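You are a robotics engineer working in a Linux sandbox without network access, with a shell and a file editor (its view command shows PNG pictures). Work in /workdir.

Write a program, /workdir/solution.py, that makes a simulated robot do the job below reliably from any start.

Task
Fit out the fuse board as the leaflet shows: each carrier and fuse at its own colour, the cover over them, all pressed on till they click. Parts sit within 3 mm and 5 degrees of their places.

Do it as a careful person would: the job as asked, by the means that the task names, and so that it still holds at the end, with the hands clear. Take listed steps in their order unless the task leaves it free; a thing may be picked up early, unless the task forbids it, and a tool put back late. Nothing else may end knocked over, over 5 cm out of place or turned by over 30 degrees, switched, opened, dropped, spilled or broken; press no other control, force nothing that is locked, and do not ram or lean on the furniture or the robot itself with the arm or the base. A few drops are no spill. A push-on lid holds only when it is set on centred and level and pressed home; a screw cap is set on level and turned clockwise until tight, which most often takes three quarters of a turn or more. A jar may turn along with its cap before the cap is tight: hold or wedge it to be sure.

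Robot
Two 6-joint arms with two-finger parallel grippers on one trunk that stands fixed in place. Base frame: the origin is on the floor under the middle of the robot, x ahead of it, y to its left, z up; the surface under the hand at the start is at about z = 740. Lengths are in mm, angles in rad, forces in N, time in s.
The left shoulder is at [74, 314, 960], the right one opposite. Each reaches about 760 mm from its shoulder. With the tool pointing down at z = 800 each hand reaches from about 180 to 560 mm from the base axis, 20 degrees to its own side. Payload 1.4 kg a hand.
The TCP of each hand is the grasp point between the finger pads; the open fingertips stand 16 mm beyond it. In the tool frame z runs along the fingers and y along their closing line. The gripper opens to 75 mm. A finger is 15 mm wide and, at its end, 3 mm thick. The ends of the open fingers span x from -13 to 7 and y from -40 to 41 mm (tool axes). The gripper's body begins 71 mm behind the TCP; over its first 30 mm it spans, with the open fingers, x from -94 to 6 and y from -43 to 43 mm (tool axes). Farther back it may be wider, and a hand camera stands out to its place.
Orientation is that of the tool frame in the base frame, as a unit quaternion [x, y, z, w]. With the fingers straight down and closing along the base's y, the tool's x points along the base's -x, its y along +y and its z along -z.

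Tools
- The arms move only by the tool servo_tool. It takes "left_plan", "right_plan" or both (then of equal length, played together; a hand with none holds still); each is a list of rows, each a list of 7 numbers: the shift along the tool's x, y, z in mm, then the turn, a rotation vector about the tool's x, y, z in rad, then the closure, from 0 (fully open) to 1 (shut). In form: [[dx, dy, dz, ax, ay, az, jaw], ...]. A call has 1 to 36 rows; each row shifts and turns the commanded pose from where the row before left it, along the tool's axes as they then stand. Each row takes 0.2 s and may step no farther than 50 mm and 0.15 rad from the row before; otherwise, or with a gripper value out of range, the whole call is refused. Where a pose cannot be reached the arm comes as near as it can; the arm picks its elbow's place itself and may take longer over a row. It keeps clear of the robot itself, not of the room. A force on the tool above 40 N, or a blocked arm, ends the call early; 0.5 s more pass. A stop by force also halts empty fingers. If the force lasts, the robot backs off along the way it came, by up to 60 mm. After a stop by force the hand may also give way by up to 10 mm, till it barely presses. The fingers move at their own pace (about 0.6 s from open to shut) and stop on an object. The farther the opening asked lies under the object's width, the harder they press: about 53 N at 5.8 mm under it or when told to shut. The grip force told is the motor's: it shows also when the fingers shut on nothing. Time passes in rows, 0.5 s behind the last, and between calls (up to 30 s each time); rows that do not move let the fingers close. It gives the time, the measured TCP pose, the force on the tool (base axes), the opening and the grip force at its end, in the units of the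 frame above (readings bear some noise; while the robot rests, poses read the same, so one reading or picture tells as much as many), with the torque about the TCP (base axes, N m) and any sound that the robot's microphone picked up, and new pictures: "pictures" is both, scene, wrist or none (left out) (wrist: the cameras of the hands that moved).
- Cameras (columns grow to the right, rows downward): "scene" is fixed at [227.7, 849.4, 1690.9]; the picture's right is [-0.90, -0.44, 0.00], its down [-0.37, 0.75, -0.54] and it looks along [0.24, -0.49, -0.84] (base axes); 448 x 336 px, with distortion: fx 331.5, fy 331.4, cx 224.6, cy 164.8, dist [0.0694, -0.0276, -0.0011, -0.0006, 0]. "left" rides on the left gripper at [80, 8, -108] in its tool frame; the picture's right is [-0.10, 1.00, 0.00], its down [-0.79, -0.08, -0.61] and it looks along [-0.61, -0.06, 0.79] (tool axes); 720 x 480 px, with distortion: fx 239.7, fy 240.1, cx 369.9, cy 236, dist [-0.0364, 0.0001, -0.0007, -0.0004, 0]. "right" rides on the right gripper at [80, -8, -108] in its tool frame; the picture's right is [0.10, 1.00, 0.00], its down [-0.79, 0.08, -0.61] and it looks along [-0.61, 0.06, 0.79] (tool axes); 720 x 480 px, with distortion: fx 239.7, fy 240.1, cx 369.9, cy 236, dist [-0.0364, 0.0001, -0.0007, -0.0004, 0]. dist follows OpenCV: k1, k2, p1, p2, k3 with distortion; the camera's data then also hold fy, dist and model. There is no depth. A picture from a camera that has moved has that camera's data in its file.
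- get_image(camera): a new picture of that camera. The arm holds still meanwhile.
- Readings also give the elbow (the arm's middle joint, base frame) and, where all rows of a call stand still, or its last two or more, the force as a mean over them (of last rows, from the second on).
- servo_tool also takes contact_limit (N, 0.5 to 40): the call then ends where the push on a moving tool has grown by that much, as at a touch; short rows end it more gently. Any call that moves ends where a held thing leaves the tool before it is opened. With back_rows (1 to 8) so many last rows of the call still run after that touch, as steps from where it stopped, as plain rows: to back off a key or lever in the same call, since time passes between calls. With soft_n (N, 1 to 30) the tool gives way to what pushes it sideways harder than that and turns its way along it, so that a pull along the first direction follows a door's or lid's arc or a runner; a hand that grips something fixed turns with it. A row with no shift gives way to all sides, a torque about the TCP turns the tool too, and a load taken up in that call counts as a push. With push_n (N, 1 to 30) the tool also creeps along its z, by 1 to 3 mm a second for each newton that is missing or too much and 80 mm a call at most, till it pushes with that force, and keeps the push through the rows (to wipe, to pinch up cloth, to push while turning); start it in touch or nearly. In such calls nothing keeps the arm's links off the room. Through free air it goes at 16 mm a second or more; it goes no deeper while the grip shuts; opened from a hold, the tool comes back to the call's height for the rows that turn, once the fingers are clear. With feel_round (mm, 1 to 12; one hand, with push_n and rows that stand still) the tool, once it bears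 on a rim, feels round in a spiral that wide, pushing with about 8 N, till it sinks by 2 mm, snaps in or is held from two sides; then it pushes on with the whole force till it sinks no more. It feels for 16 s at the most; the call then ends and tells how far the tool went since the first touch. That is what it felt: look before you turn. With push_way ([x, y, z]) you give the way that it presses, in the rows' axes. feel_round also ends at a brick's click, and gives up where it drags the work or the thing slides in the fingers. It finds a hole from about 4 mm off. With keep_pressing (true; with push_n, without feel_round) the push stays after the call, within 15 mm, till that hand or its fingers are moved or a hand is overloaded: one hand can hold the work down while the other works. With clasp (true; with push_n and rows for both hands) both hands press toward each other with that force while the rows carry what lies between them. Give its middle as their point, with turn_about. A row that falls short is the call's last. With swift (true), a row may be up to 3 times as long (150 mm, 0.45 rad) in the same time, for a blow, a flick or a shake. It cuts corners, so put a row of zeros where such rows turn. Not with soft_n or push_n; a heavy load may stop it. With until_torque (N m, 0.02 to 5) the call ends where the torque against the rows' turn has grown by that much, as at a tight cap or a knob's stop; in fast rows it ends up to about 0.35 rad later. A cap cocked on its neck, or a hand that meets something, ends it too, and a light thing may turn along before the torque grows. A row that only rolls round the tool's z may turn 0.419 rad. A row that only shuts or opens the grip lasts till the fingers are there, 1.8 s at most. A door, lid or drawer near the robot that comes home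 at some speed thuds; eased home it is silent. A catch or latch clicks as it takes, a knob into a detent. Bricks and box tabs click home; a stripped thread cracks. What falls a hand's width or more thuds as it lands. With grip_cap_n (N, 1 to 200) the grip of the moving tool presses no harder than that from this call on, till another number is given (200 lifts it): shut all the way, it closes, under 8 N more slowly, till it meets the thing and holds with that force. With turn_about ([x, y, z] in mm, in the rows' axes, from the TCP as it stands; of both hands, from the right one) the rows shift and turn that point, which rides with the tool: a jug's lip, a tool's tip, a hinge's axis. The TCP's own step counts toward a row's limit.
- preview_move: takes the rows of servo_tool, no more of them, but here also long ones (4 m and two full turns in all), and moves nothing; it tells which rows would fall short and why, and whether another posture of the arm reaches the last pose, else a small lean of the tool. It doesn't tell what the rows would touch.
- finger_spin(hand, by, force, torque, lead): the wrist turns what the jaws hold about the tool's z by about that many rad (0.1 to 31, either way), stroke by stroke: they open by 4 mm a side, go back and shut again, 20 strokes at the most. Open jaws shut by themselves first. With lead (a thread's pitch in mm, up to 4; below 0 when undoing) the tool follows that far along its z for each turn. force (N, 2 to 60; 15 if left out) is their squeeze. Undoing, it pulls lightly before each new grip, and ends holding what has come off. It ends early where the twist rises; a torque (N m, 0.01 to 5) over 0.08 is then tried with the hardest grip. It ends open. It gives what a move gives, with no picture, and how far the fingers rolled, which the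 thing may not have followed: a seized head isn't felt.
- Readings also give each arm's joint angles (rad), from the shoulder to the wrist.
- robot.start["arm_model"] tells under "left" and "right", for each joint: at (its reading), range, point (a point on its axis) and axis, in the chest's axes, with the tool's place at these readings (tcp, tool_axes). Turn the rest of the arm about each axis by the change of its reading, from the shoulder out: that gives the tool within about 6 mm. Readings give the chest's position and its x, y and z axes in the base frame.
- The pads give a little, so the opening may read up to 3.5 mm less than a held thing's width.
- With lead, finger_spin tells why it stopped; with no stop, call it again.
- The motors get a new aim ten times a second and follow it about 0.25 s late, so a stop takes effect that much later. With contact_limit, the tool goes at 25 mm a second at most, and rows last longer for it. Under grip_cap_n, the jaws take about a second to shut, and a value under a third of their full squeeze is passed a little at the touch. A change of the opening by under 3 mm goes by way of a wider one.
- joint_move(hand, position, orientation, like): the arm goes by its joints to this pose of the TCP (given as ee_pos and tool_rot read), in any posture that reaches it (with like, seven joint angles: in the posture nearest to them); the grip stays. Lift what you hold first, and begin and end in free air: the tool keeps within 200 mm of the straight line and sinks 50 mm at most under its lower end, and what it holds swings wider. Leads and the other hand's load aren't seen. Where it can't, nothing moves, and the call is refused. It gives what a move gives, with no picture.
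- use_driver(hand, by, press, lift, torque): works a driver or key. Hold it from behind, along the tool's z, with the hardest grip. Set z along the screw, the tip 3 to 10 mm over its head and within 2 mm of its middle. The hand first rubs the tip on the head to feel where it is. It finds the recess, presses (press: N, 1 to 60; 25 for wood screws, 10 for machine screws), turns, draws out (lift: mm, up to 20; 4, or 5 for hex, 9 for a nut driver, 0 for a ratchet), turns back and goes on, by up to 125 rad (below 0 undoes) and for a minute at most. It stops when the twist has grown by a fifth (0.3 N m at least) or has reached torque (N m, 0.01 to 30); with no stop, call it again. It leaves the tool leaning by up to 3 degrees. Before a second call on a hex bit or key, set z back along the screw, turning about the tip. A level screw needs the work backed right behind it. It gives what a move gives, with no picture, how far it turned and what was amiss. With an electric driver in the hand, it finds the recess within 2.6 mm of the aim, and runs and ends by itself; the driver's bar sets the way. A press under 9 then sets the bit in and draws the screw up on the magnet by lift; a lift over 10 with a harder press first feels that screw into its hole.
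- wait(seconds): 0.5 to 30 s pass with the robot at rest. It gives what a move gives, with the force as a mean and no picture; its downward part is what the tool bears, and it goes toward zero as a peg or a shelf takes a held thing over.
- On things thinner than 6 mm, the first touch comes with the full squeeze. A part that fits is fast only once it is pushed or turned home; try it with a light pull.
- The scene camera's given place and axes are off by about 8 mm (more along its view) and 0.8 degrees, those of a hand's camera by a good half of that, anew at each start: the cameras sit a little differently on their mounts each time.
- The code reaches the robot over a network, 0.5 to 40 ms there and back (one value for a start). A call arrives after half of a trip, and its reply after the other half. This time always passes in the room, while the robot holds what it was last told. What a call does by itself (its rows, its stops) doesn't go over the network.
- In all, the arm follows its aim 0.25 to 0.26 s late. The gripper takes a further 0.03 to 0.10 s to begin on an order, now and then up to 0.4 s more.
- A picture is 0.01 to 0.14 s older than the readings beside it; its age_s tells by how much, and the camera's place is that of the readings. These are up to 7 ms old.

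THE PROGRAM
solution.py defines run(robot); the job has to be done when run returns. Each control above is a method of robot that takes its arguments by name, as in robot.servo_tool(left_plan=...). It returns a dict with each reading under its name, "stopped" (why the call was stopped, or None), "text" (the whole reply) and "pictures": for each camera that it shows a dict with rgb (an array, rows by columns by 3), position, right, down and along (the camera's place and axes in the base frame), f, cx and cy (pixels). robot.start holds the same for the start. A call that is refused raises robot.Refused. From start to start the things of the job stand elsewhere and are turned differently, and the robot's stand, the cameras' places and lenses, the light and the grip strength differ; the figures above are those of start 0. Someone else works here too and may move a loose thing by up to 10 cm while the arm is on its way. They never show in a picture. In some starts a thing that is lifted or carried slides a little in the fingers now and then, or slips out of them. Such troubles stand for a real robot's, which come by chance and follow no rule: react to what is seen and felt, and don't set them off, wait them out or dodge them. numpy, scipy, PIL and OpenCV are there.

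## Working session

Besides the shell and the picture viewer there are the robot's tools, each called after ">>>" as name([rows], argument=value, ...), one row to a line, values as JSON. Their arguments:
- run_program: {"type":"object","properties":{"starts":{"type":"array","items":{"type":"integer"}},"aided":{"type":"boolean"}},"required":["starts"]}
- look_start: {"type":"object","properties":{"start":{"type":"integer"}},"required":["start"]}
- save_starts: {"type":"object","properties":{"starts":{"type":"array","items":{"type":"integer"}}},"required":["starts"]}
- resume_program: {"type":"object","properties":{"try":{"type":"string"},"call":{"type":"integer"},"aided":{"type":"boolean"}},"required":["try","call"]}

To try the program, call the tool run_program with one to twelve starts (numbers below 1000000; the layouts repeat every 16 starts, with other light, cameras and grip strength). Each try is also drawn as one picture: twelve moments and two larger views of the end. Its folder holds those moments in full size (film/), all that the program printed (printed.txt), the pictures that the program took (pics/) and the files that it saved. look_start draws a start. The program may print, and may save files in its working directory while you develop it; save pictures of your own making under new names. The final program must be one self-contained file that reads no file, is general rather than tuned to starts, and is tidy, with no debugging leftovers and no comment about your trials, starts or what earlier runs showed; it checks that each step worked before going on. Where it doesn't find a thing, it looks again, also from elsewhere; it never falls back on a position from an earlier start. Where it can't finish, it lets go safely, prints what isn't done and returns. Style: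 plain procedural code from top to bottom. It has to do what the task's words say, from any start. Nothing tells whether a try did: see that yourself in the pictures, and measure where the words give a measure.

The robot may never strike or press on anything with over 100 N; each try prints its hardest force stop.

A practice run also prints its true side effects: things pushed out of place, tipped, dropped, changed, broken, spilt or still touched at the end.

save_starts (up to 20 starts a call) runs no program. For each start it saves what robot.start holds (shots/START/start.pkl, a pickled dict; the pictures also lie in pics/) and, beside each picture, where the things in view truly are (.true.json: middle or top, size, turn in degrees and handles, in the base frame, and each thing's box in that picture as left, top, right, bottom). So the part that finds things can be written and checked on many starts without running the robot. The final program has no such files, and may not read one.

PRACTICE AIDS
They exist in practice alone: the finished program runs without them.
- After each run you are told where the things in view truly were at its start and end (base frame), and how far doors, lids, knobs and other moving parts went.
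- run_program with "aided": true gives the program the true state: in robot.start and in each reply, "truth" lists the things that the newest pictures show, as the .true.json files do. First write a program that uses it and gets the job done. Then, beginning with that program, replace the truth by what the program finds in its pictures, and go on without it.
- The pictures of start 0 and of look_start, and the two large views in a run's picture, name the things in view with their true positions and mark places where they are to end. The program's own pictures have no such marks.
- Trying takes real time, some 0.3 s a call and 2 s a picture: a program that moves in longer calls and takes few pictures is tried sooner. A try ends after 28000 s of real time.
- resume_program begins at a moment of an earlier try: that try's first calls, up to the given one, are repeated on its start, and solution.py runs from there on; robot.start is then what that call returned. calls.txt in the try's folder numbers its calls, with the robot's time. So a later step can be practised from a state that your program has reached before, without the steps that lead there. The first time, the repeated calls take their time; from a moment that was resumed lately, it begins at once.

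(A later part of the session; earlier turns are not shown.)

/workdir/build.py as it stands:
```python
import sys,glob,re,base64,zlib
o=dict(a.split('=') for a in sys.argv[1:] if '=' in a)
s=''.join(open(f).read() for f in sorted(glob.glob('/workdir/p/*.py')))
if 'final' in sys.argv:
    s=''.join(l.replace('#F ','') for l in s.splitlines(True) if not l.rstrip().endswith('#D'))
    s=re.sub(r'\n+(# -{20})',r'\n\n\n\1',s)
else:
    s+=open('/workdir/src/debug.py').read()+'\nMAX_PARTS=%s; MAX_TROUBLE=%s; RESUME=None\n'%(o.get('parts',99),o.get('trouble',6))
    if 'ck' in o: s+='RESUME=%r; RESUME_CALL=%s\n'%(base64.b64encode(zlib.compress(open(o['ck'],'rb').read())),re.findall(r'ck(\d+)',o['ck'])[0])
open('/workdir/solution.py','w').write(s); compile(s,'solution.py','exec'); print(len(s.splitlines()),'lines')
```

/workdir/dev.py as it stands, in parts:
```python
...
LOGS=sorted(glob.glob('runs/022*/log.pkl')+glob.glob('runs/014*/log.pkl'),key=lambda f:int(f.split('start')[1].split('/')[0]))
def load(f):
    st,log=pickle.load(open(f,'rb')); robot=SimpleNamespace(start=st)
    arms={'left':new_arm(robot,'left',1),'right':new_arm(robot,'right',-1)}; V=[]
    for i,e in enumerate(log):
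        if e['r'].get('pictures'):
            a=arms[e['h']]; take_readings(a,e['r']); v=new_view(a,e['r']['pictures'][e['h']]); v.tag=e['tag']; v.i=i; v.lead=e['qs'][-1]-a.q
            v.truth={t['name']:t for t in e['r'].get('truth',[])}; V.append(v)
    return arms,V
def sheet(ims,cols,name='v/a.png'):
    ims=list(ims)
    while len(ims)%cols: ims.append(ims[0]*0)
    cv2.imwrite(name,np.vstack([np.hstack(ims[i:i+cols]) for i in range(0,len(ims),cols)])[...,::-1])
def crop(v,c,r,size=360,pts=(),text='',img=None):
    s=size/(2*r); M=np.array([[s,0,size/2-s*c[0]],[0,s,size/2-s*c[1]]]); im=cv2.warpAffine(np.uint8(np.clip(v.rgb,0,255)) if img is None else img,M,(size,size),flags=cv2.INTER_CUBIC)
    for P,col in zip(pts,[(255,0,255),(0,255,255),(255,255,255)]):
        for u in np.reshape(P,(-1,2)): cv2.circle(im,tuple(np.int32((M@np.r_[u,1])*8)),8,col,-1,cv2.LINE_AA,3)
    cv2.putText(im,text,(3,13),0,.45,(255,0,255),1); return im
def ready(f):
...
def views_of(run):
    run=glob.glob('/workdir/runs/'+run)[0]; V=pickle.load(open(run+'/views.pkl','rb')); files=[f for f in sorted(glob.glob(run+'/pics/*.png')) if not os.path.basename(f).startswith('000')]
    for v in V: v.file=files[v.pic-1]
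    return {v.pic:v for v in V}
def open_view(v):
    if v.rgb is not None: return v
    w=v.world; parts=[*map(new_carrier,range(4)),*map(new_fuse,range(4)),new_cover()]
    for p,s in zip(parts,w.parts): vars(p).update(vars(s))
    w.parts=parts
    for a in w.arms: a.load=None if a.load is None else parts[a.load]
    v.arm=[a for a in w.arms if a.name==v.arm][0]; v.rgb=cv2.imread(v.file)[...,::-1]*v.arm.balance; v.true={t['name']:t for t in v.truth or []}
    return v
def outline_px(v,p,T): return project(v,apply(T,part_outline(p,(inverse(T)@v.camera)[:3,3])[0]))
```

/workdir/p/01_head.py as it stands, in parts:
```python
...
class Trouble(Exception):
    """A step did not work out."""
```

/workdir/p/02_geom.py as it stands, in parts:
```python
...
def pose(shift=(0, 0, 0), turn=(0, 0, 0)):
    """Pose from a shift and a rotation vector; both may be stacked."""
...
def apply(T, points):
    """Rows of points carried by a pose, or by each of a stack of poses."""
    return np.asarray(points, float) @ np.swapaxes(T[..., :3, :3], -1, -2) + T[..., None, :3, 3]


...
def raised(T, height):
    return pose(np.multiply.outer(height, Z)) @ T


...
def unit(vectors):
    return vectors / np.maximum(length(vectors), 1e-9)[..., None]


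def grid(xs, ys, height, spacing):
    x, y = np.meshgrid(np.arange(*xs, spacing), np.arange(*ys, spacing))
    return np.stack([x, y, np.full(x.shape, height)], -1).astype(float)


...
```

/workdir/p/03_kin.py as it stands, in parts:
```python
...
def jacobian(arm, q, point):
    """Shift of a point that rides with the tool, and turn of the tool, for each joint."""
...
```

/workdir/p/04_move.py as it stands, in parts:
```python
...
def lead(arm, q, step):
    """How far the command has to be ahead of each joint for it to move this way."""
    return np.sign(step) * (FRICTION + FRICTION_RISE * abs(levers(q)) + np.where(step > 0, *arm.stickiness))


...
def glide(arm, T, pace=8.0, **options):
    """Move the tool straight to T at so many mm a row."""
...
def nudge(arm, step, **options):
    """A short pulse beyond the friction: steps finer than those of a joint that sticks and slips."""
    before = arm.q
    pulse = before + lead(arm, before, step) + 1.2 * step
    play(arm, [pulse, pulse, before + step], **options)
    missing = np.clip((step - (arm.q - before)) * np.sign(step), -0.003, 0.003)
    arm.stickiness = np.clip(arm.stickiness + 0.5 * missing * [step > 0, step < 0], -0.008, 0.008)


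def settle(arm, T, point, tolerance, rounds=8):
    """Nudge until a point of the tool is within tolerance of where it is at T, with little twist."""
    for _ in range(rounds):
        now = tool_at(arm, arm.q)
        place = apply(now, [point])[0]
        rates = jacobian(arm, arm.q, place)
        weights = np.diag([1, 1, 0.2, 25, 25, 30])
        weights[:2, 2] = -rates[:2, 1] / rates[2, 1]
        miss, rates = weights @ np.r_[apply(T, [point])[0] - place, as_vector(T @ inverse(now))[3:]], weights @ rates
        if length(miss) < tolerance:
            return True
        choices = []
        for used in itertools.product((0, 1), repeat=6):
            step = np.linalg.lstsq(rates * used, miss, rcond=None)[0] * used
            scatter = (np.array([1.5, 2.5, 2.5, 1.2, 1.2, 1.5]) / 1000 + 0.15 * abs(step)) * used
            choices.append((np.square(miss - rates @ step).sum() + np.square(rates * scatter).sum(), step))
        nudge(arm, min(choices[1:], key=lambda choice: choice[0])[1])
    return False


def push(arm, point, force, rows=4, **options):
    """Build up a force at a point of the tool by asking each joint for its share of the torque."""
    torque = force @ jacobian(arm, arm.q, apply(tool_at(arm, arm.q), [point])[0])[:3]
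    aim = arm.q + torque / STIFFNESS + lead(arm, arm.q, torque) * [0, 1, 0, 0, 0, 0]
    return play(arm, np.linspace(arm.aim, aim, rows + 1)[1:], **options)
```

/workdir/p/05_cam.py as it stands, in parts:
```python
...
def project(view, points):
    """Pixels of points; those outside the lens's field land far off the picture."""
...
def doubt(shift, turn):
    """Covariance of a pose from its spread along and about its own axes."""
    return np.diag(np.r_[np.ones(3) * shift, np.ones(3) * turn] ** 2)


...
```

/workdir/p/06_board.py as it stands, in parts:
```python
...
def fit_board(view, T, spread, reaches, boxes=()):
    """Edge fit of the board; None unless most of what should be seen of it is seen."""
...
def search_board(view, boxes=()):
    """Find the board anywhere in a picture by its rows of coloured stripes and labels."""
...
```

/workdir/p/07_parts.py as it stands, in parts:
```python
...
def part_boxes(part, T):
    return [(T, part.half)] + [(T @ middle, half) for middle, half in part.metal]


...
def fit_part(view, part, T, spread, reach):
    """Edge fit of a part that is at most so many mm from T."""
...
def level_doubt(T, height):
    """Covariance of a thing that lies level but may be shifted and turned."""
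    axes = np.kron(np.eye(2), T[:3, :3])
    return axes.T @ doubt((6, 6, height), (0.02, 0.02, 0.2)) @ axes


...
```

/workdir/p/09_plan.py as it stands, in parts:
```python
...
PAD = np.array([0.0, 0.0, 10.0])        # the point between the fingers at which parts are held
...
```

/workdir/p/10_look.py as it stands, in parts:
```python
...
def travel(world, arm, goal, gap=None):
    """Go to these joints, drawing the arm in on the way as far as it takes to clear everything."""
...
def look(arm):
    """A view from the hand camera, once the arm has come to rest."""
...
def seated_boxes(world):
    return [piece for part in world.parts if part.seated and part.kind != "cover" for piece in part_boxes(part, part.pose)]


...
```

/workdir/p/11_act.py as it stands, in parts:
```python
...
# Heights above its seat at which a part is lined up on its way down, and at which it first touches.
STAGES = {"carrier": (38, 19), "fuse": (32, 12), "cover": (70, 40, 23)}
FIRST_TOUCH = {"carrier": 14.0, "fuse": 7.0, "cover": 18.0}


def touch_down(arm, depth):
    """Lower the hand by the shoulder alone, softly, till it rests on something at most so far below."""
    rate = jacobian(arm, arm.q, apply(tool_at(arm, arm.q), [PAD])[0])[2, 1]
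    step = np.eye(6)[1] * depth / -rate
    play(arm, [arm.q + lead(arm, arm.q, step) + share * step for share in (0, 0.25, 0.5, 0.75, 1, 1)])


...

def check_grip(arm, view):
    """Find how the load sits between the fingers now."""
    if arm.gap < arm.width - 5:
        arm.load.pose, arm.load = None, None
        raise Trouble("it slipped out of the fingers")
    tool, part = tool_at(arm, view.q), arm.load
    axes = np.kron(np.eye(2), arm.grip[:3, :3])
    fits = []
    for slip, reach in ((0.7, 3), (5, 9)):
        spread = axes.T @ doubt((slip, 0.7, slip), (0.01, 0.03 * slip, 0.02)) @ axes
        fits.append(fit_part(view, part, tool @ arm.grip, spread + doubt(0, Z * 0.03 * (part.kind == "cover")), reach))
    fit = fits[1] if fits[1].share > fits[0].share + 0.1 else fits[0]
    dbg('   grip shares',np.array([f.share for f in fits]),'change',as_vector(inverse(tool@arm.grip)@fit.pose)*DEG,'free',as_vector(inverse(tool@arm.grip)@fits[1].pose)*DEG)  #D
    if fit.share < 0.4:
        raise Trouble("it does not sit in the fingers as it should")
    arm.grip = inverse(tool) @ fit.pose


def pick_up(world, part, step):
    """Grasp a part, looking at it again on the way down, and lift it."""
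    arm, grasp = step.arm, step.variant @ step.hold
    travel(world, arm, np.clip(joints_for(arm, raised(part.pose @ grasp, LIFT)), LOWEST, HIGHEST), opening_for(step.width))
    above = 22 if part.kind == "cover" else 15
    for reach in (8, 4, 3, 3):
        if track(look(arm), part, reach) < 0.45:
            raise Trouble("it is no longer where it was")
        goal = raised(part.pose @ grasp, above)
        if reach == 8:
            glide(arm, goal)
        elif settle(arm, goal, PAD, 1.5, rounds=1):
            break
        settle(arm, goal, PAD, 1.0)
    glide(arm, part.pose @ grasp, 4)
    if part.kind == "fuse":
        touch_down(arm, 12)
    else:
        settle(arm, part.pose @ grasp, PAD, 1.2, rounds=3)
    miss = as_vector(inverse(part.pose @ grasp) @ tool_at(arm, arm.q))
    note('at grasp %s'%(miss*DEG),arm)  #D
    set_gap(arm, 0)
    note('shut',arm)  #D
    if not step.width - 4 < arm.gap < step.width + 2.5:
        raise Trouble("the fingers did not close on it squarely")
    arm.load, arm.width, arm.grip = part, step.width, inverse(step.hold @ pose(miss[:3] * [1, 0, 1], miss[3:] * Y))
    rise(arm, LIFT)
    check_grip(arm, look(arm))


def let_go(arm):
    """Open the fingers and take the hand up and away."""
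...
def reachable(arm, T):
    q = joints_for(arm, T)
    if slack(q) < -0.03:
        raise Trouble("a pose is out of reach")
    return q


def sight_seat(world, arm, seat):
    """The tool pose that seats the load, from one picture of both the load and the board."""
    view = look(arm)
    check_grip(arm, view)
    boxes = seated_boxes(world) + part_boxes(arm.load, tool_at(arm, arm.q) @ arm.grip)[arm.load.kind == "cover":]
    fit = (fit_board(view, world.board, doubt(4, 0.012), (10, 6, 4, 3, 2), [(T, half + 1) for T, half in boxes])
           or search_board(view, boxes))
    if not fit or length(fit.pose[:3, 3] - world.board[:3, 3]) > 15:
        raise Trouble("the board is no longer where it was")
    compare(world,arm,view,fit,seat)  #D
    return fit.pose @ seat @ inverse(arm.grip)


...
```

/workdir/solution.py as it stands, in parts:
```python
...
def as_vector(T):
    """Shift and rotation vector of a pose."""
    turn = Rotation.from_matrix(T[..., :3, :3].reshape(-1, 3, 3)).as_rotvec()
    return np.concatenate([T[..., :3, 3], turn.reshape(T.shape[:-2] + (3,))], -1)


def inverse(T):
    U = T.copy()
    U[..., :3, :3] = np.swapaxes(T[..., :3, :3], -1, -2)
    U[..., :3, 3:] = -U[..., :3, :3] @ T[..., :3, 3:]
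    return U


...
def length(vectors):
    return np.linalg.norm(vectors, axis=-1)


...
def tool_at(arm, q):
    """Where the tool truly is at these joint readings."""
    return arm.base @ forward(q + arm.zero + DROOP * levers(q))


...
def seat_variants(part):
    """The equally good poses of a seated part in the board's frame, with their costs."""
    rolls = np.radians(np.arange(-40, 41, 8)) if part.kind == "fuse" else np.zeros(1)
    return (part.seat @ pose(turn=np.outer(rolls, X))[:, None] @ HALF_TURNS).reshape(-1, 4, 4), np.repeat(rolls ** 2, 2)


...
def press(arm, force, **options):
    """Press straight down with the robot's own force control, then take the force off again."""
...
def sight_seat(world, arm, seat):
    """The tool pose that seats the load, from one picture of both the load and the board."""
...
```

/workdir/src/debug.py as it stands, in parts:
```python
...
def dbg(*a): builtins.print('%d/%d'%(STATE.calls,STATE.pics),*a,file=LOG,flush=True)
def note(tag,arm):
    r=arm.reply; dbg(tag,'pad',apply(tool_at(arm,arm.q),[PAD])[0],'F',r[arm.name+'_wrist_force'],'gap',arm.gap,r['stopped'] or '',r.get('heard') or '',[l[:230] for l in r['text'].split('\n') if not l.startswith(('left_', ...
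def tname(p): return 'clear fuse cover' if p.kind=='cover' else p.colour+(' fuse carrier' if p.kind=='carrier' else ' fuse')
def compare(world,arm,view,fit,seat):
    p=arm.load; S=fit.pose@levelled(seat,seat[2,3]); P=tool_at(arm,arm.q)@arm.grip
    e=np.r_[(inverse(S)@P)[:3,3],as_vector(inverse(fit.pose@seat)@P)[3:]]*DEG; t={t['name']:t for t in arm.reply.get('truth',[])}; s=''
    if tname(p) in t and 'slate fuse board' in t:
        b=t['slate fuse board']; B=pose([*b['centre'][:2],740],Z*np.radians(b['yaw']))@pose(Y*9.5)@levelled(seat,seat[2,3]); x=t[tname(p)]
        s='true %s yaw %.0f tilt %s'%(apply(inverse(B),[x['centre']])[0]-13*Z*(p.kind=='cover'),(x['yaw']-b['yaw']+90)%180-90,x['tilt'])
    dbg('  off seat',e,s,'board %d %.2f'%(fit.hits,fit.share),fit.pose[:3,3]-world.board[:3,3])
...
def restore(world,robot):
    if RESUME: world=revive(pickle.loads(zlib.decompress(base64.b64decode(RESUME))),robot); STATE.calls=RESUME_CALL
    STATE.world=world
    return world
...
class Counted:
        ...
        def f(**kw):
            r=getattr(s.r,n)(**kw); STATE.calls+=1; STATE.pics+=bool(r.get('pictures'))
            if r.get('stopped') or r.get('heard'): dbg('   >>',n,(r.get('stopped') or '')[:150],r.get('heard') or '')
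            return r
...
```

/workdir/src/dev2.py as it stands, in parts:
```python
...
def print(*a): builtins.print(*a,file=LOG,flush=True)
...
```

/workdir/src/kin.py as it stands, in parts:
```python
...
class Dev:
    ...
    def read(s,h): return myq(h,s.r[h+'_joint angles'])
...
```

View /workdir/v/a.png

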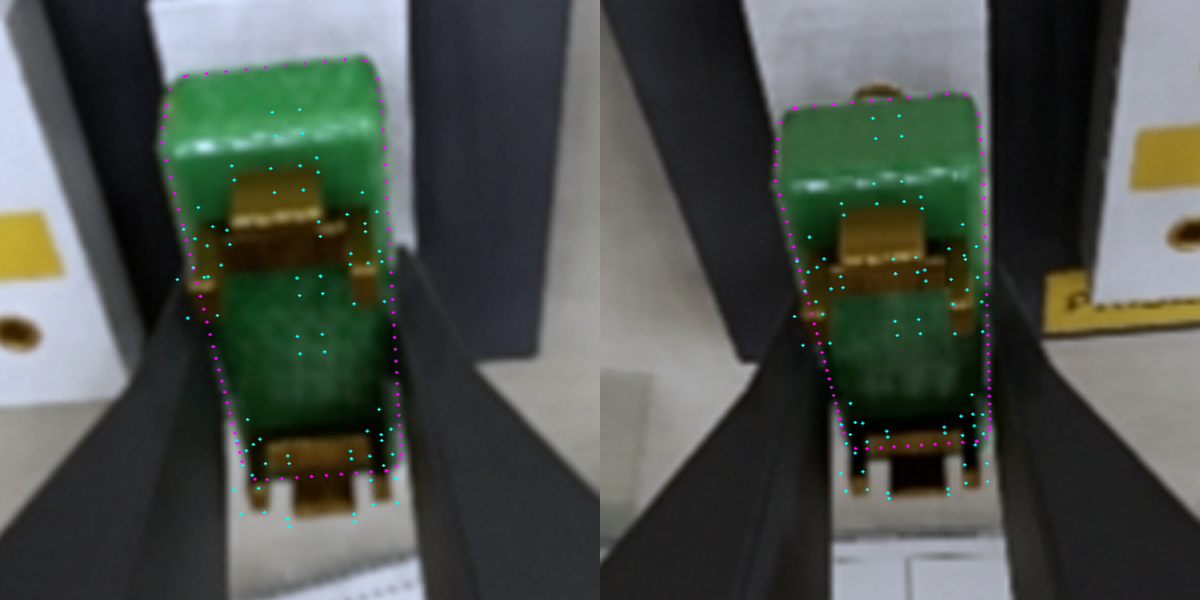

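```bash
cd /workdir; python3 - <<'E'
s=open('build.py').read()
s=s.replace("open('/workdir/solution.py','w')","""    if 'at' in o:
        import pickle
        r,c=o['at'].split(':'); v=[v for v in pickle.load(open('/workdir/runs/%s/views.pkl'%r,'rb')) if v.call==int(c)][0]
        s+='RESUME=%r; RESUME_CALL=%s\\n'%(base64.b64encode(zlib.compress(pickle.dumps(v.world))),c)
    if 'exp' in o: s+=open(o['exp']).read()
open('/workdir/solution.py','w')""")
open('build.py','w').write(s)
s=open('src/debug.py').read()
s=s.replace("('left_','right_','chest'","('left_','right_','left joints','right joints','chest'")
open('src/debug.py','w').write(s)
E
cat > src/x1.py <<'E'
def _run(robot):
    world=restore(None,robot); arm=world.arms[0]; p=arm.load
    seat=min(seat_variants(p)[0],key=lambda S:length(as_vector(inverse(world.board@S)@tool_at(arm,arm.q)@arm.grip)[3:]))
    t=arm.reply['time_s']
    press(arm,22,feel_round=12); dbg(arm.reply['time_s']-t); sight_seat(world,arm,seat)
    press(arm,22); sight_seat(world,arm,seat)
E
sed -n 68,73p runs/025_start8/calls.txt; python3 build.py at=025_start8:70 exp=src/x1.py
```

```text
68 160.0 s servo_tool
69 161.7 s servo_tool
70 162.5 s servo_tool
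71 180.0 s servo_tool
72 180.8 s joint_move
73 181.5 s servo_tool
1420 lines
```

>>> resume_program(try="runs/025_start8", call=70, aided=true)

```text
start 8: the program ran to its end; ended at 190 s after 6 calls; force stops 0; side effects: fb carrier0 is still touched; picture: runs/026_start8/film.png
truly, at the start (base frame, mm): slate fuse board middle [477.0, 240.0, 758.0], turned -116.0 degrees; green fuse carrier middle [377.0, 486.0, 769.0], turned -97.0 degrees; green fuse middle [365.0, -5.0, 757.0], turned -90.0 degrees; yellow fuse carrier middle [516.0, 558.0, 761.0], turned -76.0 degrees; yellow fuse middle [262.0, -114.0, 747.0], turned 53.0 degrees; red fuse carrier middle [370.0, 426.0, 769.0], turned -97.0 degrees; red fuse middle [270.0, 145.0, 747.0], turned -102.0 degrees; blue fuse carrier middle [385.0, 545.0, 769.0], turned -97.0 degrees; blue fuse middle [275.0, 61.0, 747.0], turned 45.0 degrees; clear fuse cover middle [510.0, -34.0, 783.0], turned -72.0 degrees; fuse holder middle [365.0, -30.0, 747.0], turned -90.0 degrees; carrier holder middle [381.0, 515.0, 751.0], turned -97.0 degrees
truly, at the end (base frame, mm): slate fuse board middle [477.0, 240.0, 758.0], turned -116.0 degrees; green fuse carrier middle [520.0, 309.0, 798.0], turned -115.0 degrees; green fuse middle [365.0, -5.0, 757.0], turned -90.0 degrees; yellow fuse carrier middle [516.0, 558.0, 761.0], turned -76.0 degrees; red fuse carrier middle [370.0, 426.0, 769.0], turned -97.0 degrees; red fuse middle [270.0, 145.0, 747.0], turned -102.0 degrees; blue fuse carrier middle [385.0, 545.0, 769.0], turned -97.0 degrees; blue fuse middle [275.0, 61.0, 747.0], turned 45.0 degrees; clear fuse cover middle [510.0, -34.0, 783.0], turned -72.0 degrees; leaflet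 middle [765.0, 321.0, 873.0], turned -94.0 degrees; carrier holder middle [381.0, 515.0, 751.0], turned -97.0 degrees; fuse holder middle [365.0, -30.0, 747.0], turned -90.0 degrees
```

```bash
cd /workdir; cat runs/026*/dev.txt | cut -c1-260
```

```text
71/0 press pad [516.5 311.6  60. ] F [8.3, -1.1, 10.5] gap 25.0   ['the left tool went since the first touch: [-0.5, -0.9, -0.8]']
72/0 resync pad [517.2 312.5  61.2] F [-0.1, -0.1, 1.8] gap 25.0   
72/0 18.30000000000001
73/1    grip shares [0.8 0.9] change [ 0.8 -0.  -1.2 -0.   0.3  0.1] free [ 0.8 -0.  -1.2 -0.   0.3  0.1]
73/1   off seat [-0.5 -1.  11.6  1.8 -2.2  0.5] true [-2.  -0.6 14.3] yaw 0 tilt 1 board 205 0.95 [-0.1 -0.1  0.3]
74/1 press pad [518.3 313.3  58.4] F [1.0, 0.4, 24.5] gap 25.0   
75/1 resync pad [518.1 313.4  60.8] F [0.0, -0.3, 2.8] gap 25.0   
76/2    grip shares [0.9 0.9] change [ 0.1  0.   0.  -0.   0.   0. ] free [ 0.3 -0.  -0.7 -0.   1.1  0. ]
76/2   off seat [ 0.5 -0.5 11.6  2.2 -2.8  0.7] true [-1.1 -0.1 14.3] yaw 1 tilt 2 board 211 0.97 [-0.2  0.5  0. ]
76/2 end real 98 cpu 1
```

```bash
cd /workdir; python3 - <<'E'
s=open('p/11_act.py').read()
a=s.index('def check_grip'); b=s.index('def pick_up')
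s=s[:a]+'''def check_grip(arm, view):
    """Find how the load sits between the fingers now. A picture tells little of its distance and its pitch."""
    if arm.gap < arm.width - 5:
        arm.load.pose, arm.load = None, None
        raise Trouble("it slipped out of the fingers")
    tool, part = tool_at(arm, view.q), arm.load
    across = np.r_[unit(np.cross(arm.mount[:3, 3] - arm.grip[:3, 3], Y)), 0, 0, 0]
    steady = doubt((0.05, 0.7, 0.05), (0.003, 0.001, 0.01)) + np.outer(across, across)
    axes = np.kron(np.eye(2), arm.grip[:3, :3])
    fits = [fit_part(view, part, tool @ arm.grip, axes.T @ spread @ axes + doubt(0, Z * 0.03 * (part.kind == "cover")), reach)
            for spread, reach in ((steady, 3), (doubt((5, 0.7, 5), (0.01, 0.1, 0.02)), 9))]
    fit = fits[1] if fits[1].share > fits[0].share + 0.2 else fits[0]
    dbg('   grip shares',np.array([f.share*100 for f in fits]),'change',as_vector(inverse(tool@arm.grip)@fit.pose)*DEG,'free',as_vector(inverse(tool@arm.grip)@fits[1].pose)*DEG)  #D
    if fit.share < 0.4:
        raise Trouble("it does not sit in the fingers as it should")
    arm.grip = inverse(tool) @ fit.pose


'''+s[b:]
a=s.index('def sight_seat')
s=s[:a]+'''def sight_board(world, arm):
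    """Where the board is for the hand, from a picture that also shows the load."""
    view = look(arm)
    check_grip(arm, view)
    boxes = seated_boxes(world) + part_boxes(arm.load, tool_at(arm, arm.q) @ arm.grip)[arm.load.kind == "cover":]
    fit = (fit_board(view, world.board, doubt(4, 0.012), (10, 6, 4, 3, 2), [(T, half + 1) for T, half in boxes])
           or search_board(view, boxes))
    if not fit or length(fit.pose[:3, 3] - world.board[:3, 3]) > 15:
        raise Trouble("the board is no longer where it was")
    compare(world,arm,view,fit)  #D
    return fit.pose


def seat_load(world, arm, seat):
    """Line the load up over its seat and press it on till it clicks."""
    part, clicks = arm.load, arm.clicks
    *stages, touch = STAGES[part.kind]
    foot, span = FOOT[part.kind] * Z, part.half[0]
    STATE.seat=seat  #D
    travel(world, arm, reachable(arm, raised(world.board @ seat @ inverse(arm.grip), stages[0])))
    for height in stages[1:]:
        glide(arm, raised(sight_board(world, arm) @ seat @ inverse(arm.grip), height), 4)
    for shift in (0, 0, 0, 1.2, -1.2, 2.4, -2.4):
        landing = raised(seat @ pose(X * shift), touch)
        for _ in range(6):
            goal = sight_board(world, arm) @ landing @ inverse(arm.grip)
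            over, point = hovering(arm, goal, 5), apply(arm.grip, [foot])[0]
            if settle(arm, over, point, 0.6, span, rounds=1):
                break
            settle(arm, over, point, 0.45, span)
        touch_down(arm, 13)
        board = sight_board(world, arm)
        miss = apply(tool_at(arm, arm.q) @ arm.grip, [foot])[0] - apply(board @ landing, [foot])[0]
        sight = unit(tool_at(arm, arm.q)[:3, :3] @ (arm.mount[:3, 3] - arm.grip[:3, 3]))
        nearer = -miss[2] / sight[2]
        dbg('landed',miss,'corrected',miss+sight*nearer)  #D
        if miss[2] < -2 or length(miss + sight * nearer) < 1:
            for force in (5, 9, 13, 16):  #D
                push(arm, point, -Z * force); note(force,arm); sight_board(world,arm)  #D
                if arm.clicks > clicks: break  #D
            if arm.clicks == clicks:
                press(arm, 24)
            sight_board(world,arm)  #D
        if arm.clicks > clicks:
            let_go(arm)
            part.seated, part.pose = True, world.board @ part.seat
            return
        arm.grip[:3, 3] += unit(arm.mount[:3, 3] - arm.grip[:3, 3]) * np.clip(nearer, -4, 4)
        glide(arm, over, 4)
    raise Trouble("it did not click home")

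'''
s=s.replace('''STAGES = {"carrier": (38, 19), "fuse": (32, 12), "cover": (70, 40, 23)}
FIRST_TOUCH = {"carrier": 14.0, "fuse": 7.0, "cover": 18.0}
''','''STAGES = {"carrier": (40, 21, 14), "fuse": (34, 14, 7), "cover": (72, 42, 25, 18)}
FOOT = {"carrier": -21, "fuse": 0, "cover": -30}


def lowering(arm, depth):
    """The turn of the shoulder alone that lowers the fingers so far."""
    return np.eye(6)[1] * depth / -jacobian(arm, arm.q, apply(tool_at(arm, arm.q), [PAD])[0])[2, 1]


def hovering(arm, T, height):
    """The pose from which the shoulder alone lowers the tool to T."""
    return tool_at(arm, reachable(arm, T) - lowering(arm, height))
''')
s=s.replace('''    rate = jacobian(arm, arm.q, apply(tool_at(arm, arm.q), [PAD])[0])[2, 1]
    step = np.eye(6)[1] * depth / -rate
''','''    step = lowering(arm, depth)
''')
open('p/11_act.py','w').write(s)
s=open('p/04_move.py').read()
s=s.replace("def settle(arm, T, point, tolerance, rounds=8):","def settle(arm, T, point, tolerance, span=30, rounds=8):").replace("np.diag([1, 1, 0.2, 25, 25, 30])","np.diag([1, 1, 0.15, span / 2, span / 2, span])")
s=s.replace('''    missing = np.clip(''','''    dbg('      nudge',step*1000,(arm.q-before)*1000,lead(arm,before,step)*1000)  #D
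    missing = np.clip(''')
open('p/04_move.py','w').write(s)
s=open('p/07_parts.py').read()
s=s.replace("doubt((6, 6, height), (0.02, 0.02, 0.2))","doubt((6, 6, height), (0.01, 0.01, 0.2))")
open('p/07_parts.py','w').write(s)
s=open('src/debug.py').read()
s=s.replace("def compare(world,arm,view,fit,seat):\n    p=","def compare(world,arm,view,fit):\n    seat=STATE.seat; p=")
open('src/debug.py','w').write(s)
E
python3 build.py ck=runs/025_start8/ck36.pkl trouble=1
```

```text
1436 lines
```

>>> resume_program(try="runs/025_start8", call=36, aided=true)

```text
start 8: the program ran to its end; ended at 419 s after 207 calls; force stops 0; side effects: none; picture: runs/027_start8/film.png
truly, at the start (base frame, mm): slate fuse board middle [477.0, 240.0, 758.0], turned -116.0 degrees; green fuse carrier middle [377.0, 486.0, 769.0], turned -97.0 degrees; green fuse middle [365.0, -5.0, 757.0], turned -90.0 degrees; yellow fuse carrier middle [516.0, 558.0, 761.0], turned -76.0 degrees; yellow fuse middle [262.0, -114.0, 747.0], turned 53.0 degrees; red fuse carrier middle [370.0, 426.0, 769.0], turned -97.0 degrees; red fuse middle [270.0, 145.0, 747.0], turned -102.0 degrees; blue fuse carrier middle [385.0, 545.0, 769.0], turned -97.0 degrees; blue fuse middle [275.0, 61.0, 747.0], turned 45.0 degrees; clear fuse cover middle [510.0, -34.0, 783.0], turned -72.0 degrees; fuse holder middle [365.0, -30.0, 747.0], turned -90.0 degrees; carrier holder middle [381.0, 515.0, 751.0], turned -97.0 degrees
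truly, at the end (base frame, mm): slate fuse board middle [477.0, 240.0, 758.0], turned -116.0 degrees; green fuse carrier middle [521.0, 309.0, 784.0], turned -116.0 degrees; green fuse middle [365.0, -5.0, 757.0], turned -90.0 degrees; yellow fuse carrier middle [353.0, 280.0, 753.0], turned 150.0 degrees; yellow fuse middle [262.0, -114.0, 747.0], turned 53.0 degrees; red fuse carrier middle [370.0, 426.0, 769.0], turned -97.0 degrees; red fuse middle [270.0, 145.0, 747.0], turned -102.0 degrees; blue fuse carrier middle [385.0, 545.0, 769.0], turned -97.0 degrees; blue fuse middle [275.0, 61.0, 747.0], turned 45.0 degrees; clear fuse cover middle [510.0, -34.0, 783.0], turned -72.0 degrees; carrier holder middle [381.0, 515.0, 751.0], turned -97.0 degrees; fuse holder middle [365.0, -30.0, 747.0], turned -90.0 degrees; leaflet middle [765.0, 321.0, 873.0], turned -94.0 degrees
yellow carrier: it did not click home; looking again
yellow carrier: it is no longer where it was; looking again
```

```bash
cd /workdir; grep -v "nudge\|grip shares" runs/027*/dev.txt | cut -c1-200 | head -70
```

```text
36/0 #### checkpoint green carrier real 43 cpu 0
40/2 == green carrier [375.  488.6  29. ] tilt 0 score [0.73] left lean 12 width 26 x 0 cost 0.6  seat roll 0
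48/4 at grasp [-1.1  1.  -0.4  0.   0.1  0.3] pad [377.4 489.3  31.6] F [3.1, 2.8, 0.6] gap 44.2   
49/4 shut pad [377.3 489.1  31.5] F [0.6, 1.0, 2.3] gap 25.1   
53/6   off seat [-1.  -0.6 35.7 -0.4  0.3  0.2] true [-0.2  0.3 34.3] yaw 0 tilt 0 board 215 0.91 [-0.1 -0.2  0.1]
55/7   off seat [-1.  -0.8 18.8 -0.3  0.5  0.2] true [-0.2  0.3 17.3] yaw 0 tilt 0 board 210 0.95 [-0.3  0.3 -0.3]
59/8   off seat [ 1.9  0.8 19.   0.1 -0.1 -0.1] true [ 2.5  1.6 17.3] yaw 0 tilt 1 board 210 0.95 [-0.1  0.3  0.2]
61/9   off seat [-0.2 -0.4 11.3 -0.4  0.7 -0.1] true [ 0.7  0.7 10.3] yaw 0 tilt 1 board 209 0.96 [-0.6  0.7 -0.7]
61/9 landed [-0.6 -0.3 -2.7] corrected [-2.9  1.2  0. ]
62/9 5 pad [520.8 312.6  52.8] F [-6.4, -0.1, 6.6] gap 25.1   
63/10   off seat [-0.5 -0.4  7.4 -0.4  1.  -0. ] true [-0.2  0.3  6.3] yaw 0 tilt 1 board 207 0.96 [-0.7  0.6 -1. ]
64/10 9 pad [520.4 312.8  51.1] F [-4.9, -0.3, 11.7] gap 25.1   
65/11   off seat [-0.5 -0.4  6.4 -0.4  1.  -0. ] true [-0.2  0.3  5.3] yaw 0 tilt 1 board 207 0.96 [-1.2  0.7 -1.5]
66/11 13 pad [520.  313.2  49.2] F [-4.0, -1.8, 15.3] gap 25.1   
67/12   off seat [ 2.2 -0.3  1.5 -0.5 -0.8 -0.1] true [-0.2  0.3  4.3] yaw 0 tilt 1 board 208 0.96 [-1.6  1.2 -2.2]
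68/12    >> servo_tool  snap
68/12 16 pad [520.  313.   45.1] F [0.8, -0.3, 18.9] gap 25.1  snap 
69/13   off seat [ 2.2 -0.3 -2.1 -0.5 -0.7 -0. ] true [-0.2  0.3  0.3] yaw 0 tilt 1 board 206 0.96 [-1.7  1.1 -2.6]
70/14   off seat [ 2.2 -0.2 -2.1 -0.6 -0.7  0. ] true [-0.2  0.3  0.3] yaw 0 tilt 1 board 205 0.96 [-1.7  1.1 -2.6]
73/14 #### checkpoint yellow carrier real 91 cpu 2
77/16 == yellow carrier [513.8 562.3  21. ] tilt 0 score [0.88] left lean 18 width 26 x 0 cost 0.7  seat roll 0
86/19 at grasp [ 0.6  0.7  1.3 -0.   0.  -0. ] pad [515.7 562.3  19.9] F [-1.0, 0.3, 2.3] gap 43.9   
87/19 shut pad [515.6 562.6  19.9] F [-0.5, -0.3, 1.5] gap 25.1   
91/21   off seat [-2.6 -2.4 36.9 -0.3  0.5 -0.5] true [-2.5 -2.5 38.3] yaw -1 tilt 1 board 193 0.94 [ 0.3  0.8 -0.4]
93/22   off seat [-3.5 -1.9 23.2 -0.3  2.2 -0. ] true [-0.8 -1.6 20.3] yaw 0 tilt 1 board 183 0.92 [ 0.2  1.8 -0.5]
103/23   off seat [ 2.4  1.6 19.   0.4  1.1  0.3] true [ 5.1  2.4 16.3] yaw 0 tilt 0 board 176 0.91 [0.1 1.1 0. ]
113/24   off seat [ 2.5  0.8 19.2  0.1  1.  -0.1] true [ 5.5  1.5 16.3] yaw 0 tilt 0 board 182 0.92 [ 0.3  1.3 -0.1]
115/25   off seat [ 1.8  0.6 17.   0.   1.3 -0.1] true [ 4.6  1.  14.3] yaw 0 tilt 0 board 179 0.90 [-0.4  0.8 -1.2]
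115/25 landed [ 1.5 -0.   3. ] corrected [ 4.8 -2.1  0. ]
117/26   off seat [ 3.5  0.7 16.2  0.1 -0.4  0. ] true [ 3.3  1.5 16.3] yaw 0 tilt 2 board 180 0.91 [0.6 0.9 0.4]
127/27   off seat [ 1.1  0.9 19.6  0.2 -0.1  0.2] true [ 1.1  1.5 19.3] yaw 0 tilt 1 board 183 0.92 [0.4 0.6 0.1]
130/28   off seat [ 2.   1.  19.7  0.3 -0.3  0.2] true [ 2.   2.  19.3] yaw 0 tilt 2 board 183 0.92 [ 0.1  0.3 -0.3]
132/29   off seat [-2.9 -0.3 13.4 -0.2  1.4 -0.2] true [-0.3 -0.3 11.3] yaw 0 tilt 1 board 164 0.84 [ 0.   0.6 -0.6]
132/29 landed [-3.2  1.1 -0.6] corrected [-3.9  1.5  0. ]
134/30   off seat [-0.6  0.9 23.3  0.3 -0.1 -0.2] true [ 3.3  1.5 20.3] yaw 0 tilt 2 board 177 0.91 [0.3 0.3 0. ]
144/31   off seat [ 1.8  0.8 18.5  0.  -0.4  0.1] true [ 5.5  1.5 15.3] yaw 0 tilt 2 board 174 0.89 [ 0.1  0.8 -0.3]
146/32   off seat [ 1.6  0.7 18.   0.  -0.3  0.1] true [ 4.6  1.  14.3] yaw 0 tilt 2 board 172 0.88 [-0.5  0.5 -1.3]
146/32 landed [ 1.9 -0.1  4. ] corrected [ 6.7 -3.   0. ]
148/33   off seat [ 4.8  1.  16.1  0.2 -0.6  0.1] true [ 5.5  1.5 15.3] yaw 0 tilt 3 board 175 0.88 [0.2 0.2 0.2]
155/34   off seat [ 3.3  0.3 20.   0.1 -0.5  0.3] true [ 3.7  0.6 19.3] yaw 0 tilt 3 board 180 0.90 [0.2 0.7 0. ]
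157/35   off seat [ 1.7 -0.3 14.9 -0.1  0.1  0.4] true [ 2.4  1.1 14.3] yaw 0 tilt 2 board 176 0.89 [-0.2  0.9 -0.9]
157/35 landed [ 0.2 -0.5  0.9] corrected [ 1.3 -1.2  0. ]
159/36   off seat [ 4.2  0.3 16.8  0.2 -0.6  0.2] true [ 3.3  1.5 17.3] yaw 0 tilt 3 board 181 0.91 [0.4 1.  0.4]
162/37   off seat [ 0.6  0.5 19.3  0.5  0.1 -0.4] true [ 0.2  1.1 20.3] yaw 0 tilt 2 board 181 0.91 [ 0.2  1.  -0.3]
164/38   off seat [-3.6  0.2 14.3  0.2  2.1 -0.8] true [-0.7  0.6 12.3] yaw 0 tilt 1 board 169 0.87 [-0.2  0.8 -1. ]
164/38 landed [-2.7  1.7  0.3] corrected [-2.3  1.4  0. ]
166/39   off seat [-0.8  0.8 22.4  0.1  0.4 -0.2] true [ 1.1  1.5 21.3] yaw 0 tilt 3 board 178 0.91 [0.4 0.9 0.2]
170/41   off seat [ 3.6  0.6 18.7 -0.2 -0.5 -0.3] true [ 5.5  1.5 17.3] yaw 0 tilt 4 board 166 0.86 [0.3 0.9 0. ]
172/42   off seat [ 2.9  0.4 16.6 -0.3 -0.2 -0.3] true [ 5.5  1.5 15.3] yaw 0 tilt 4 board 165 0.84 [-0.3  0.7 -1.2]
172/42 landed [ 0.6 -0.   2.6] corrected [ 3.8 -2.   0. ]
174/43   off seat [ 8.   1.5 17.8  0.2 -1.   0.3] true [ 6.9  3.3 19.3] yaw 1 tilt 4 board 166 0.87 [0.2 0.2 0. ]
184/44   off seat [-0.6  1.6 19.5  0.6  0.9 -0.1] true [-0.7  2.9 21.3] yaw 0 tilt 3 board 179 0.92 [ 0.  0. -0.]
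193/45   off seat [ 0.2  0.4 19.9  0.2  0.7 -0.4] true [-0.3  2.  21.3] yaw 0 tilt 3 board 181 0.91 [ 0.2  0.7 -0. ]
203/46   off seat [-0.3  1.1 19.8  0.4  0.7 -0.1] true [-0.7  2.9 21.3] yaw 0 tilt 3 board 178 0.90 [ 0.1 -0.3  0. ]
211/47   off seat [ 0.1  0.6 19.9  0.2  0.6 -0.3] true [-0.3  2.  21.3] yaw 0 tilt 3 board 182 0.91 [0.1 0.3 0. ]
213/48   off seat [-5.4  0.2 15.6 -0.1  2.8 -0.7] true [-3.   0.7 14.3] yaw 0 tilt 2 board 173 0.88 [-0.3  0.4 -0.7]
213/48 landed [-3.6  1.9  1.6] corrected [-1.7  0.8  0. ]
214/48 !! yellow carrier it did not click home [None, None]
241/57 == yellow carrier [353.3 282.   13. ] tilt 90 score [0.7] left lean 42 width 68 x 0 cost 6.7 [-0.4 -0.  -0. ] seat roll 0
243/58 !! yellow carrier it is no longer where it was [None, None]
243/58 end real 332 cpu 15
```

```bash
cd /workdir; cat > t39.py <<'E'
from dev import *
ims=[]; size=int(sys.argv[1]); R=float(sys.argv[2])
for arg in sys.argv[3:]:
    r,ii=arg.split(':'); V=views_of(r)
    for i in ii.split(','):
        v=open_view(V[int(i)]); a=v.arm
        if a.load is None: ims+=[crop(v,project(v,apply(tool_at(a,v.q),[PAD])[0]),R,size,text=i)]; continue
        T=tool_at(a,v.q)@a.grip
        ims+=[crop(v,project(v,T[:3,3]),R,size,[outline_px(v,a.load,T)],text=i)]
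sheet(ims,1400//size)
E
python3 t39.py 350 75 027_start8:19,20,21,22,26,29,38,48; grep "grip shares" runs/027*/dev.txt | sed -n 11,22p
```

```text
89/20    grip shares [86.7 93.3] change [-0.  -0.2 -0.  -0.  -0.   0.1] free [ 1.  -0.3 -1.  -0.1 -0.4  0.3]
91/21    grip shares [54.8 66.7] change [-0.5  0.1 -0.7  0.  -0.  -0.1] free [-3.6 -0.3  2.9  0.1  0.9 -0.1]
93/22    grip shares [56.7 90.3] change [-3.1 -0.4  4.5  0.   1.6  0.1] free [-3.1 -0.4  4.5  0.   1.6  0.1]
103/23    grip shares [67.7 67.7] change [-0. -0. -0. -0. -0.  0.] free [ 0.1 -0.1 -0.1 -0.   0.   0.1]
113/24    grip shares [87.1 83.9] change [ 0.  0.  0. -0.  0.  0.] free [-0.2  0.1  0.1 -0.   0.3  0. ]
115/25    grip shares [87.1 87.1] change [ 0.  0.  0.  0.  0. -0.] free [-0.3  0.   0.3  0.   0.1 -0.1]
117/26    grip shares [67.7 87.1] change [-0.4 -0.1 -0.5 -0.   0.   0. ] free [-2.8  0.1  1.6  0.   0.8 -0.1]
127/27    grip shares [64.5 77.4] change [-0.1 -0.  -0.1 -0.   0.  -0. ] free [-2.2  0.1  1.7 -0.   0.9 -0.1]
130/28    grip shares [71.  74.2] change [-0.1 -0.2 -0.1 -0.   0.   0. ] free [-1.9  0.   1.6  0.   0.6 -0.1]
132/29    grip shares [45.2 87.1] change [-2.6  0.4  2.5  0.1  0.7 -0.4] free [-2.6  0.4  2.5  0.1  0.7 -0.4]
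134/30    grip shares [87.1 93.5] change [ 0.1  0.   0.2 -0.  -0.   0. ] free [ 0.8 -0.  -0.5 -0.1  0.1  0.1]
144/31    grip shares [80.6 80.6] change [ 0.   0.   0.1 -0.   0.  -0. ] free [ 0.3  0.  -0.2 -0.   0.1 -0. ]
```

View /workdir/v/a.png

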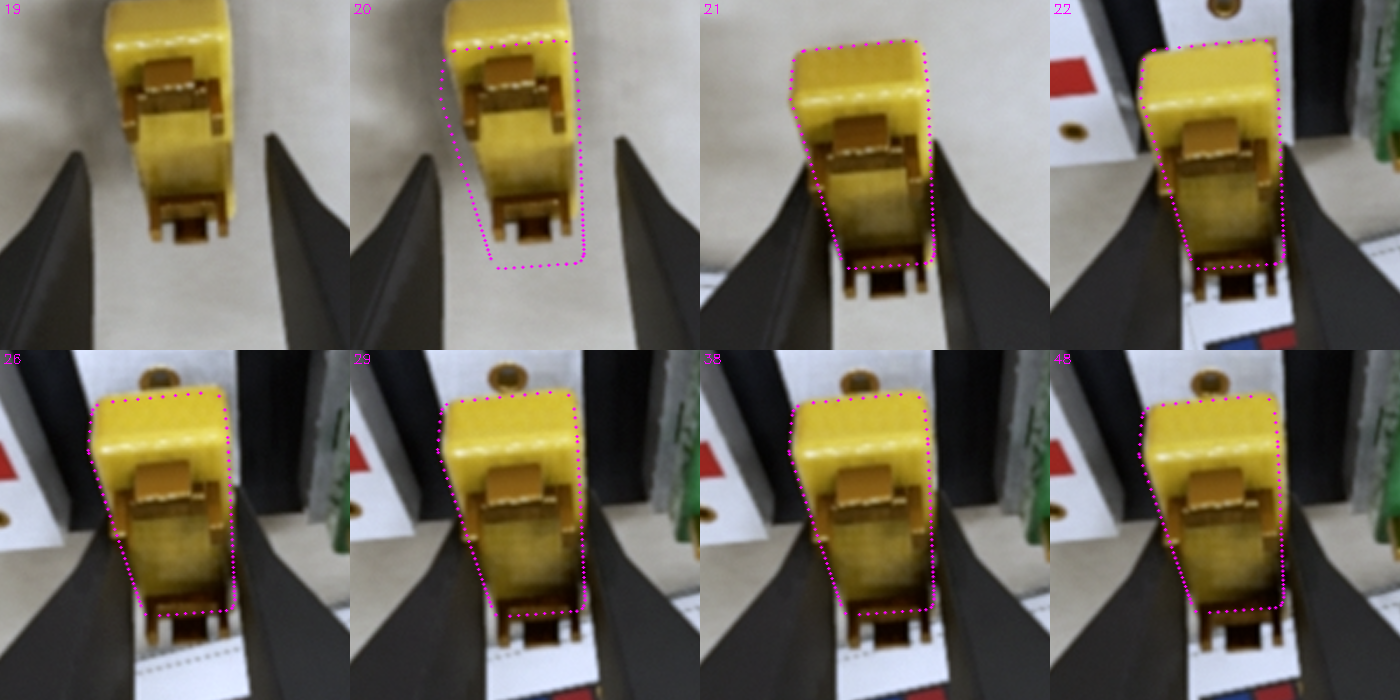

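```bash
cd /workdir; cat > t40.py <<'E'
from dev import *
ims=[]
def ortho(v,T,xs,ys,s=14):
    g=grid(xs,ys,0,1/s); px=project(v,apply(T,g))
    im=cv2.remap(np.uint8(np.clip(v.rgb*1.2,0,255)),np.float32(px),None,cv2.INTER_CUBIC)
    for x in range(xs[0],xs[1],5):
        for y in range(ys[0],ys[1],5): cv2.circle(im,((x-xs[0])*s,(y-ys[0])*s),2 if x and y else 4,(255,0,255),-1)
    return im[::-1]
V=views_of('027_start8')
v=open_view(V[58]); p=v.world.parts[1]; T=p.pose
print(T,(inverse(T)@v.camera)[:3,3])
ims.append(crop(v,project(v,T[:3,3]),70,560,[outline_px(v,p,T)]))
for i in (56,57):
    u=open_view(V[i]); print((inverse(T)@u.camera)[:3,3]); ims.append(crop(u,project(u,T[:3,3]),55,560,[outline_px(u,p,T)]))
w,W=ready(LOGS[4]); v=[v for v in W if v.tag=='yellow fuse carrier'][0]; ims.append(crop(v,project(v,v.true[v.tag][:3,3]),50,560))
w,W=ready(LOGS[7]); v=[v for v in W if v.tag=='yellow fuse carrier'][0]; ims.append(crop(v,project(v,v.true[v.tag][:3,3]),50,560))
v=open_view(V[4]); ims.append(crop(v,project(v,v.world.parts[0].pose[:3,3]+5*Z),65,560))
sheet(ims,3)
E
python3 t40.py
```

```text
[[  0.49   0.     0.87 353.34]
 [  0.87  -0.    -0.49 282.03]
 [  0.     1.    -0.01  13.  ]
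 [  0.     0.     0.     1.  ]] [  9.6  179.9  -18.06]
[ 34.22 198.59 -65.2 ]
[-66.47 200.04 -31.1 ]
```

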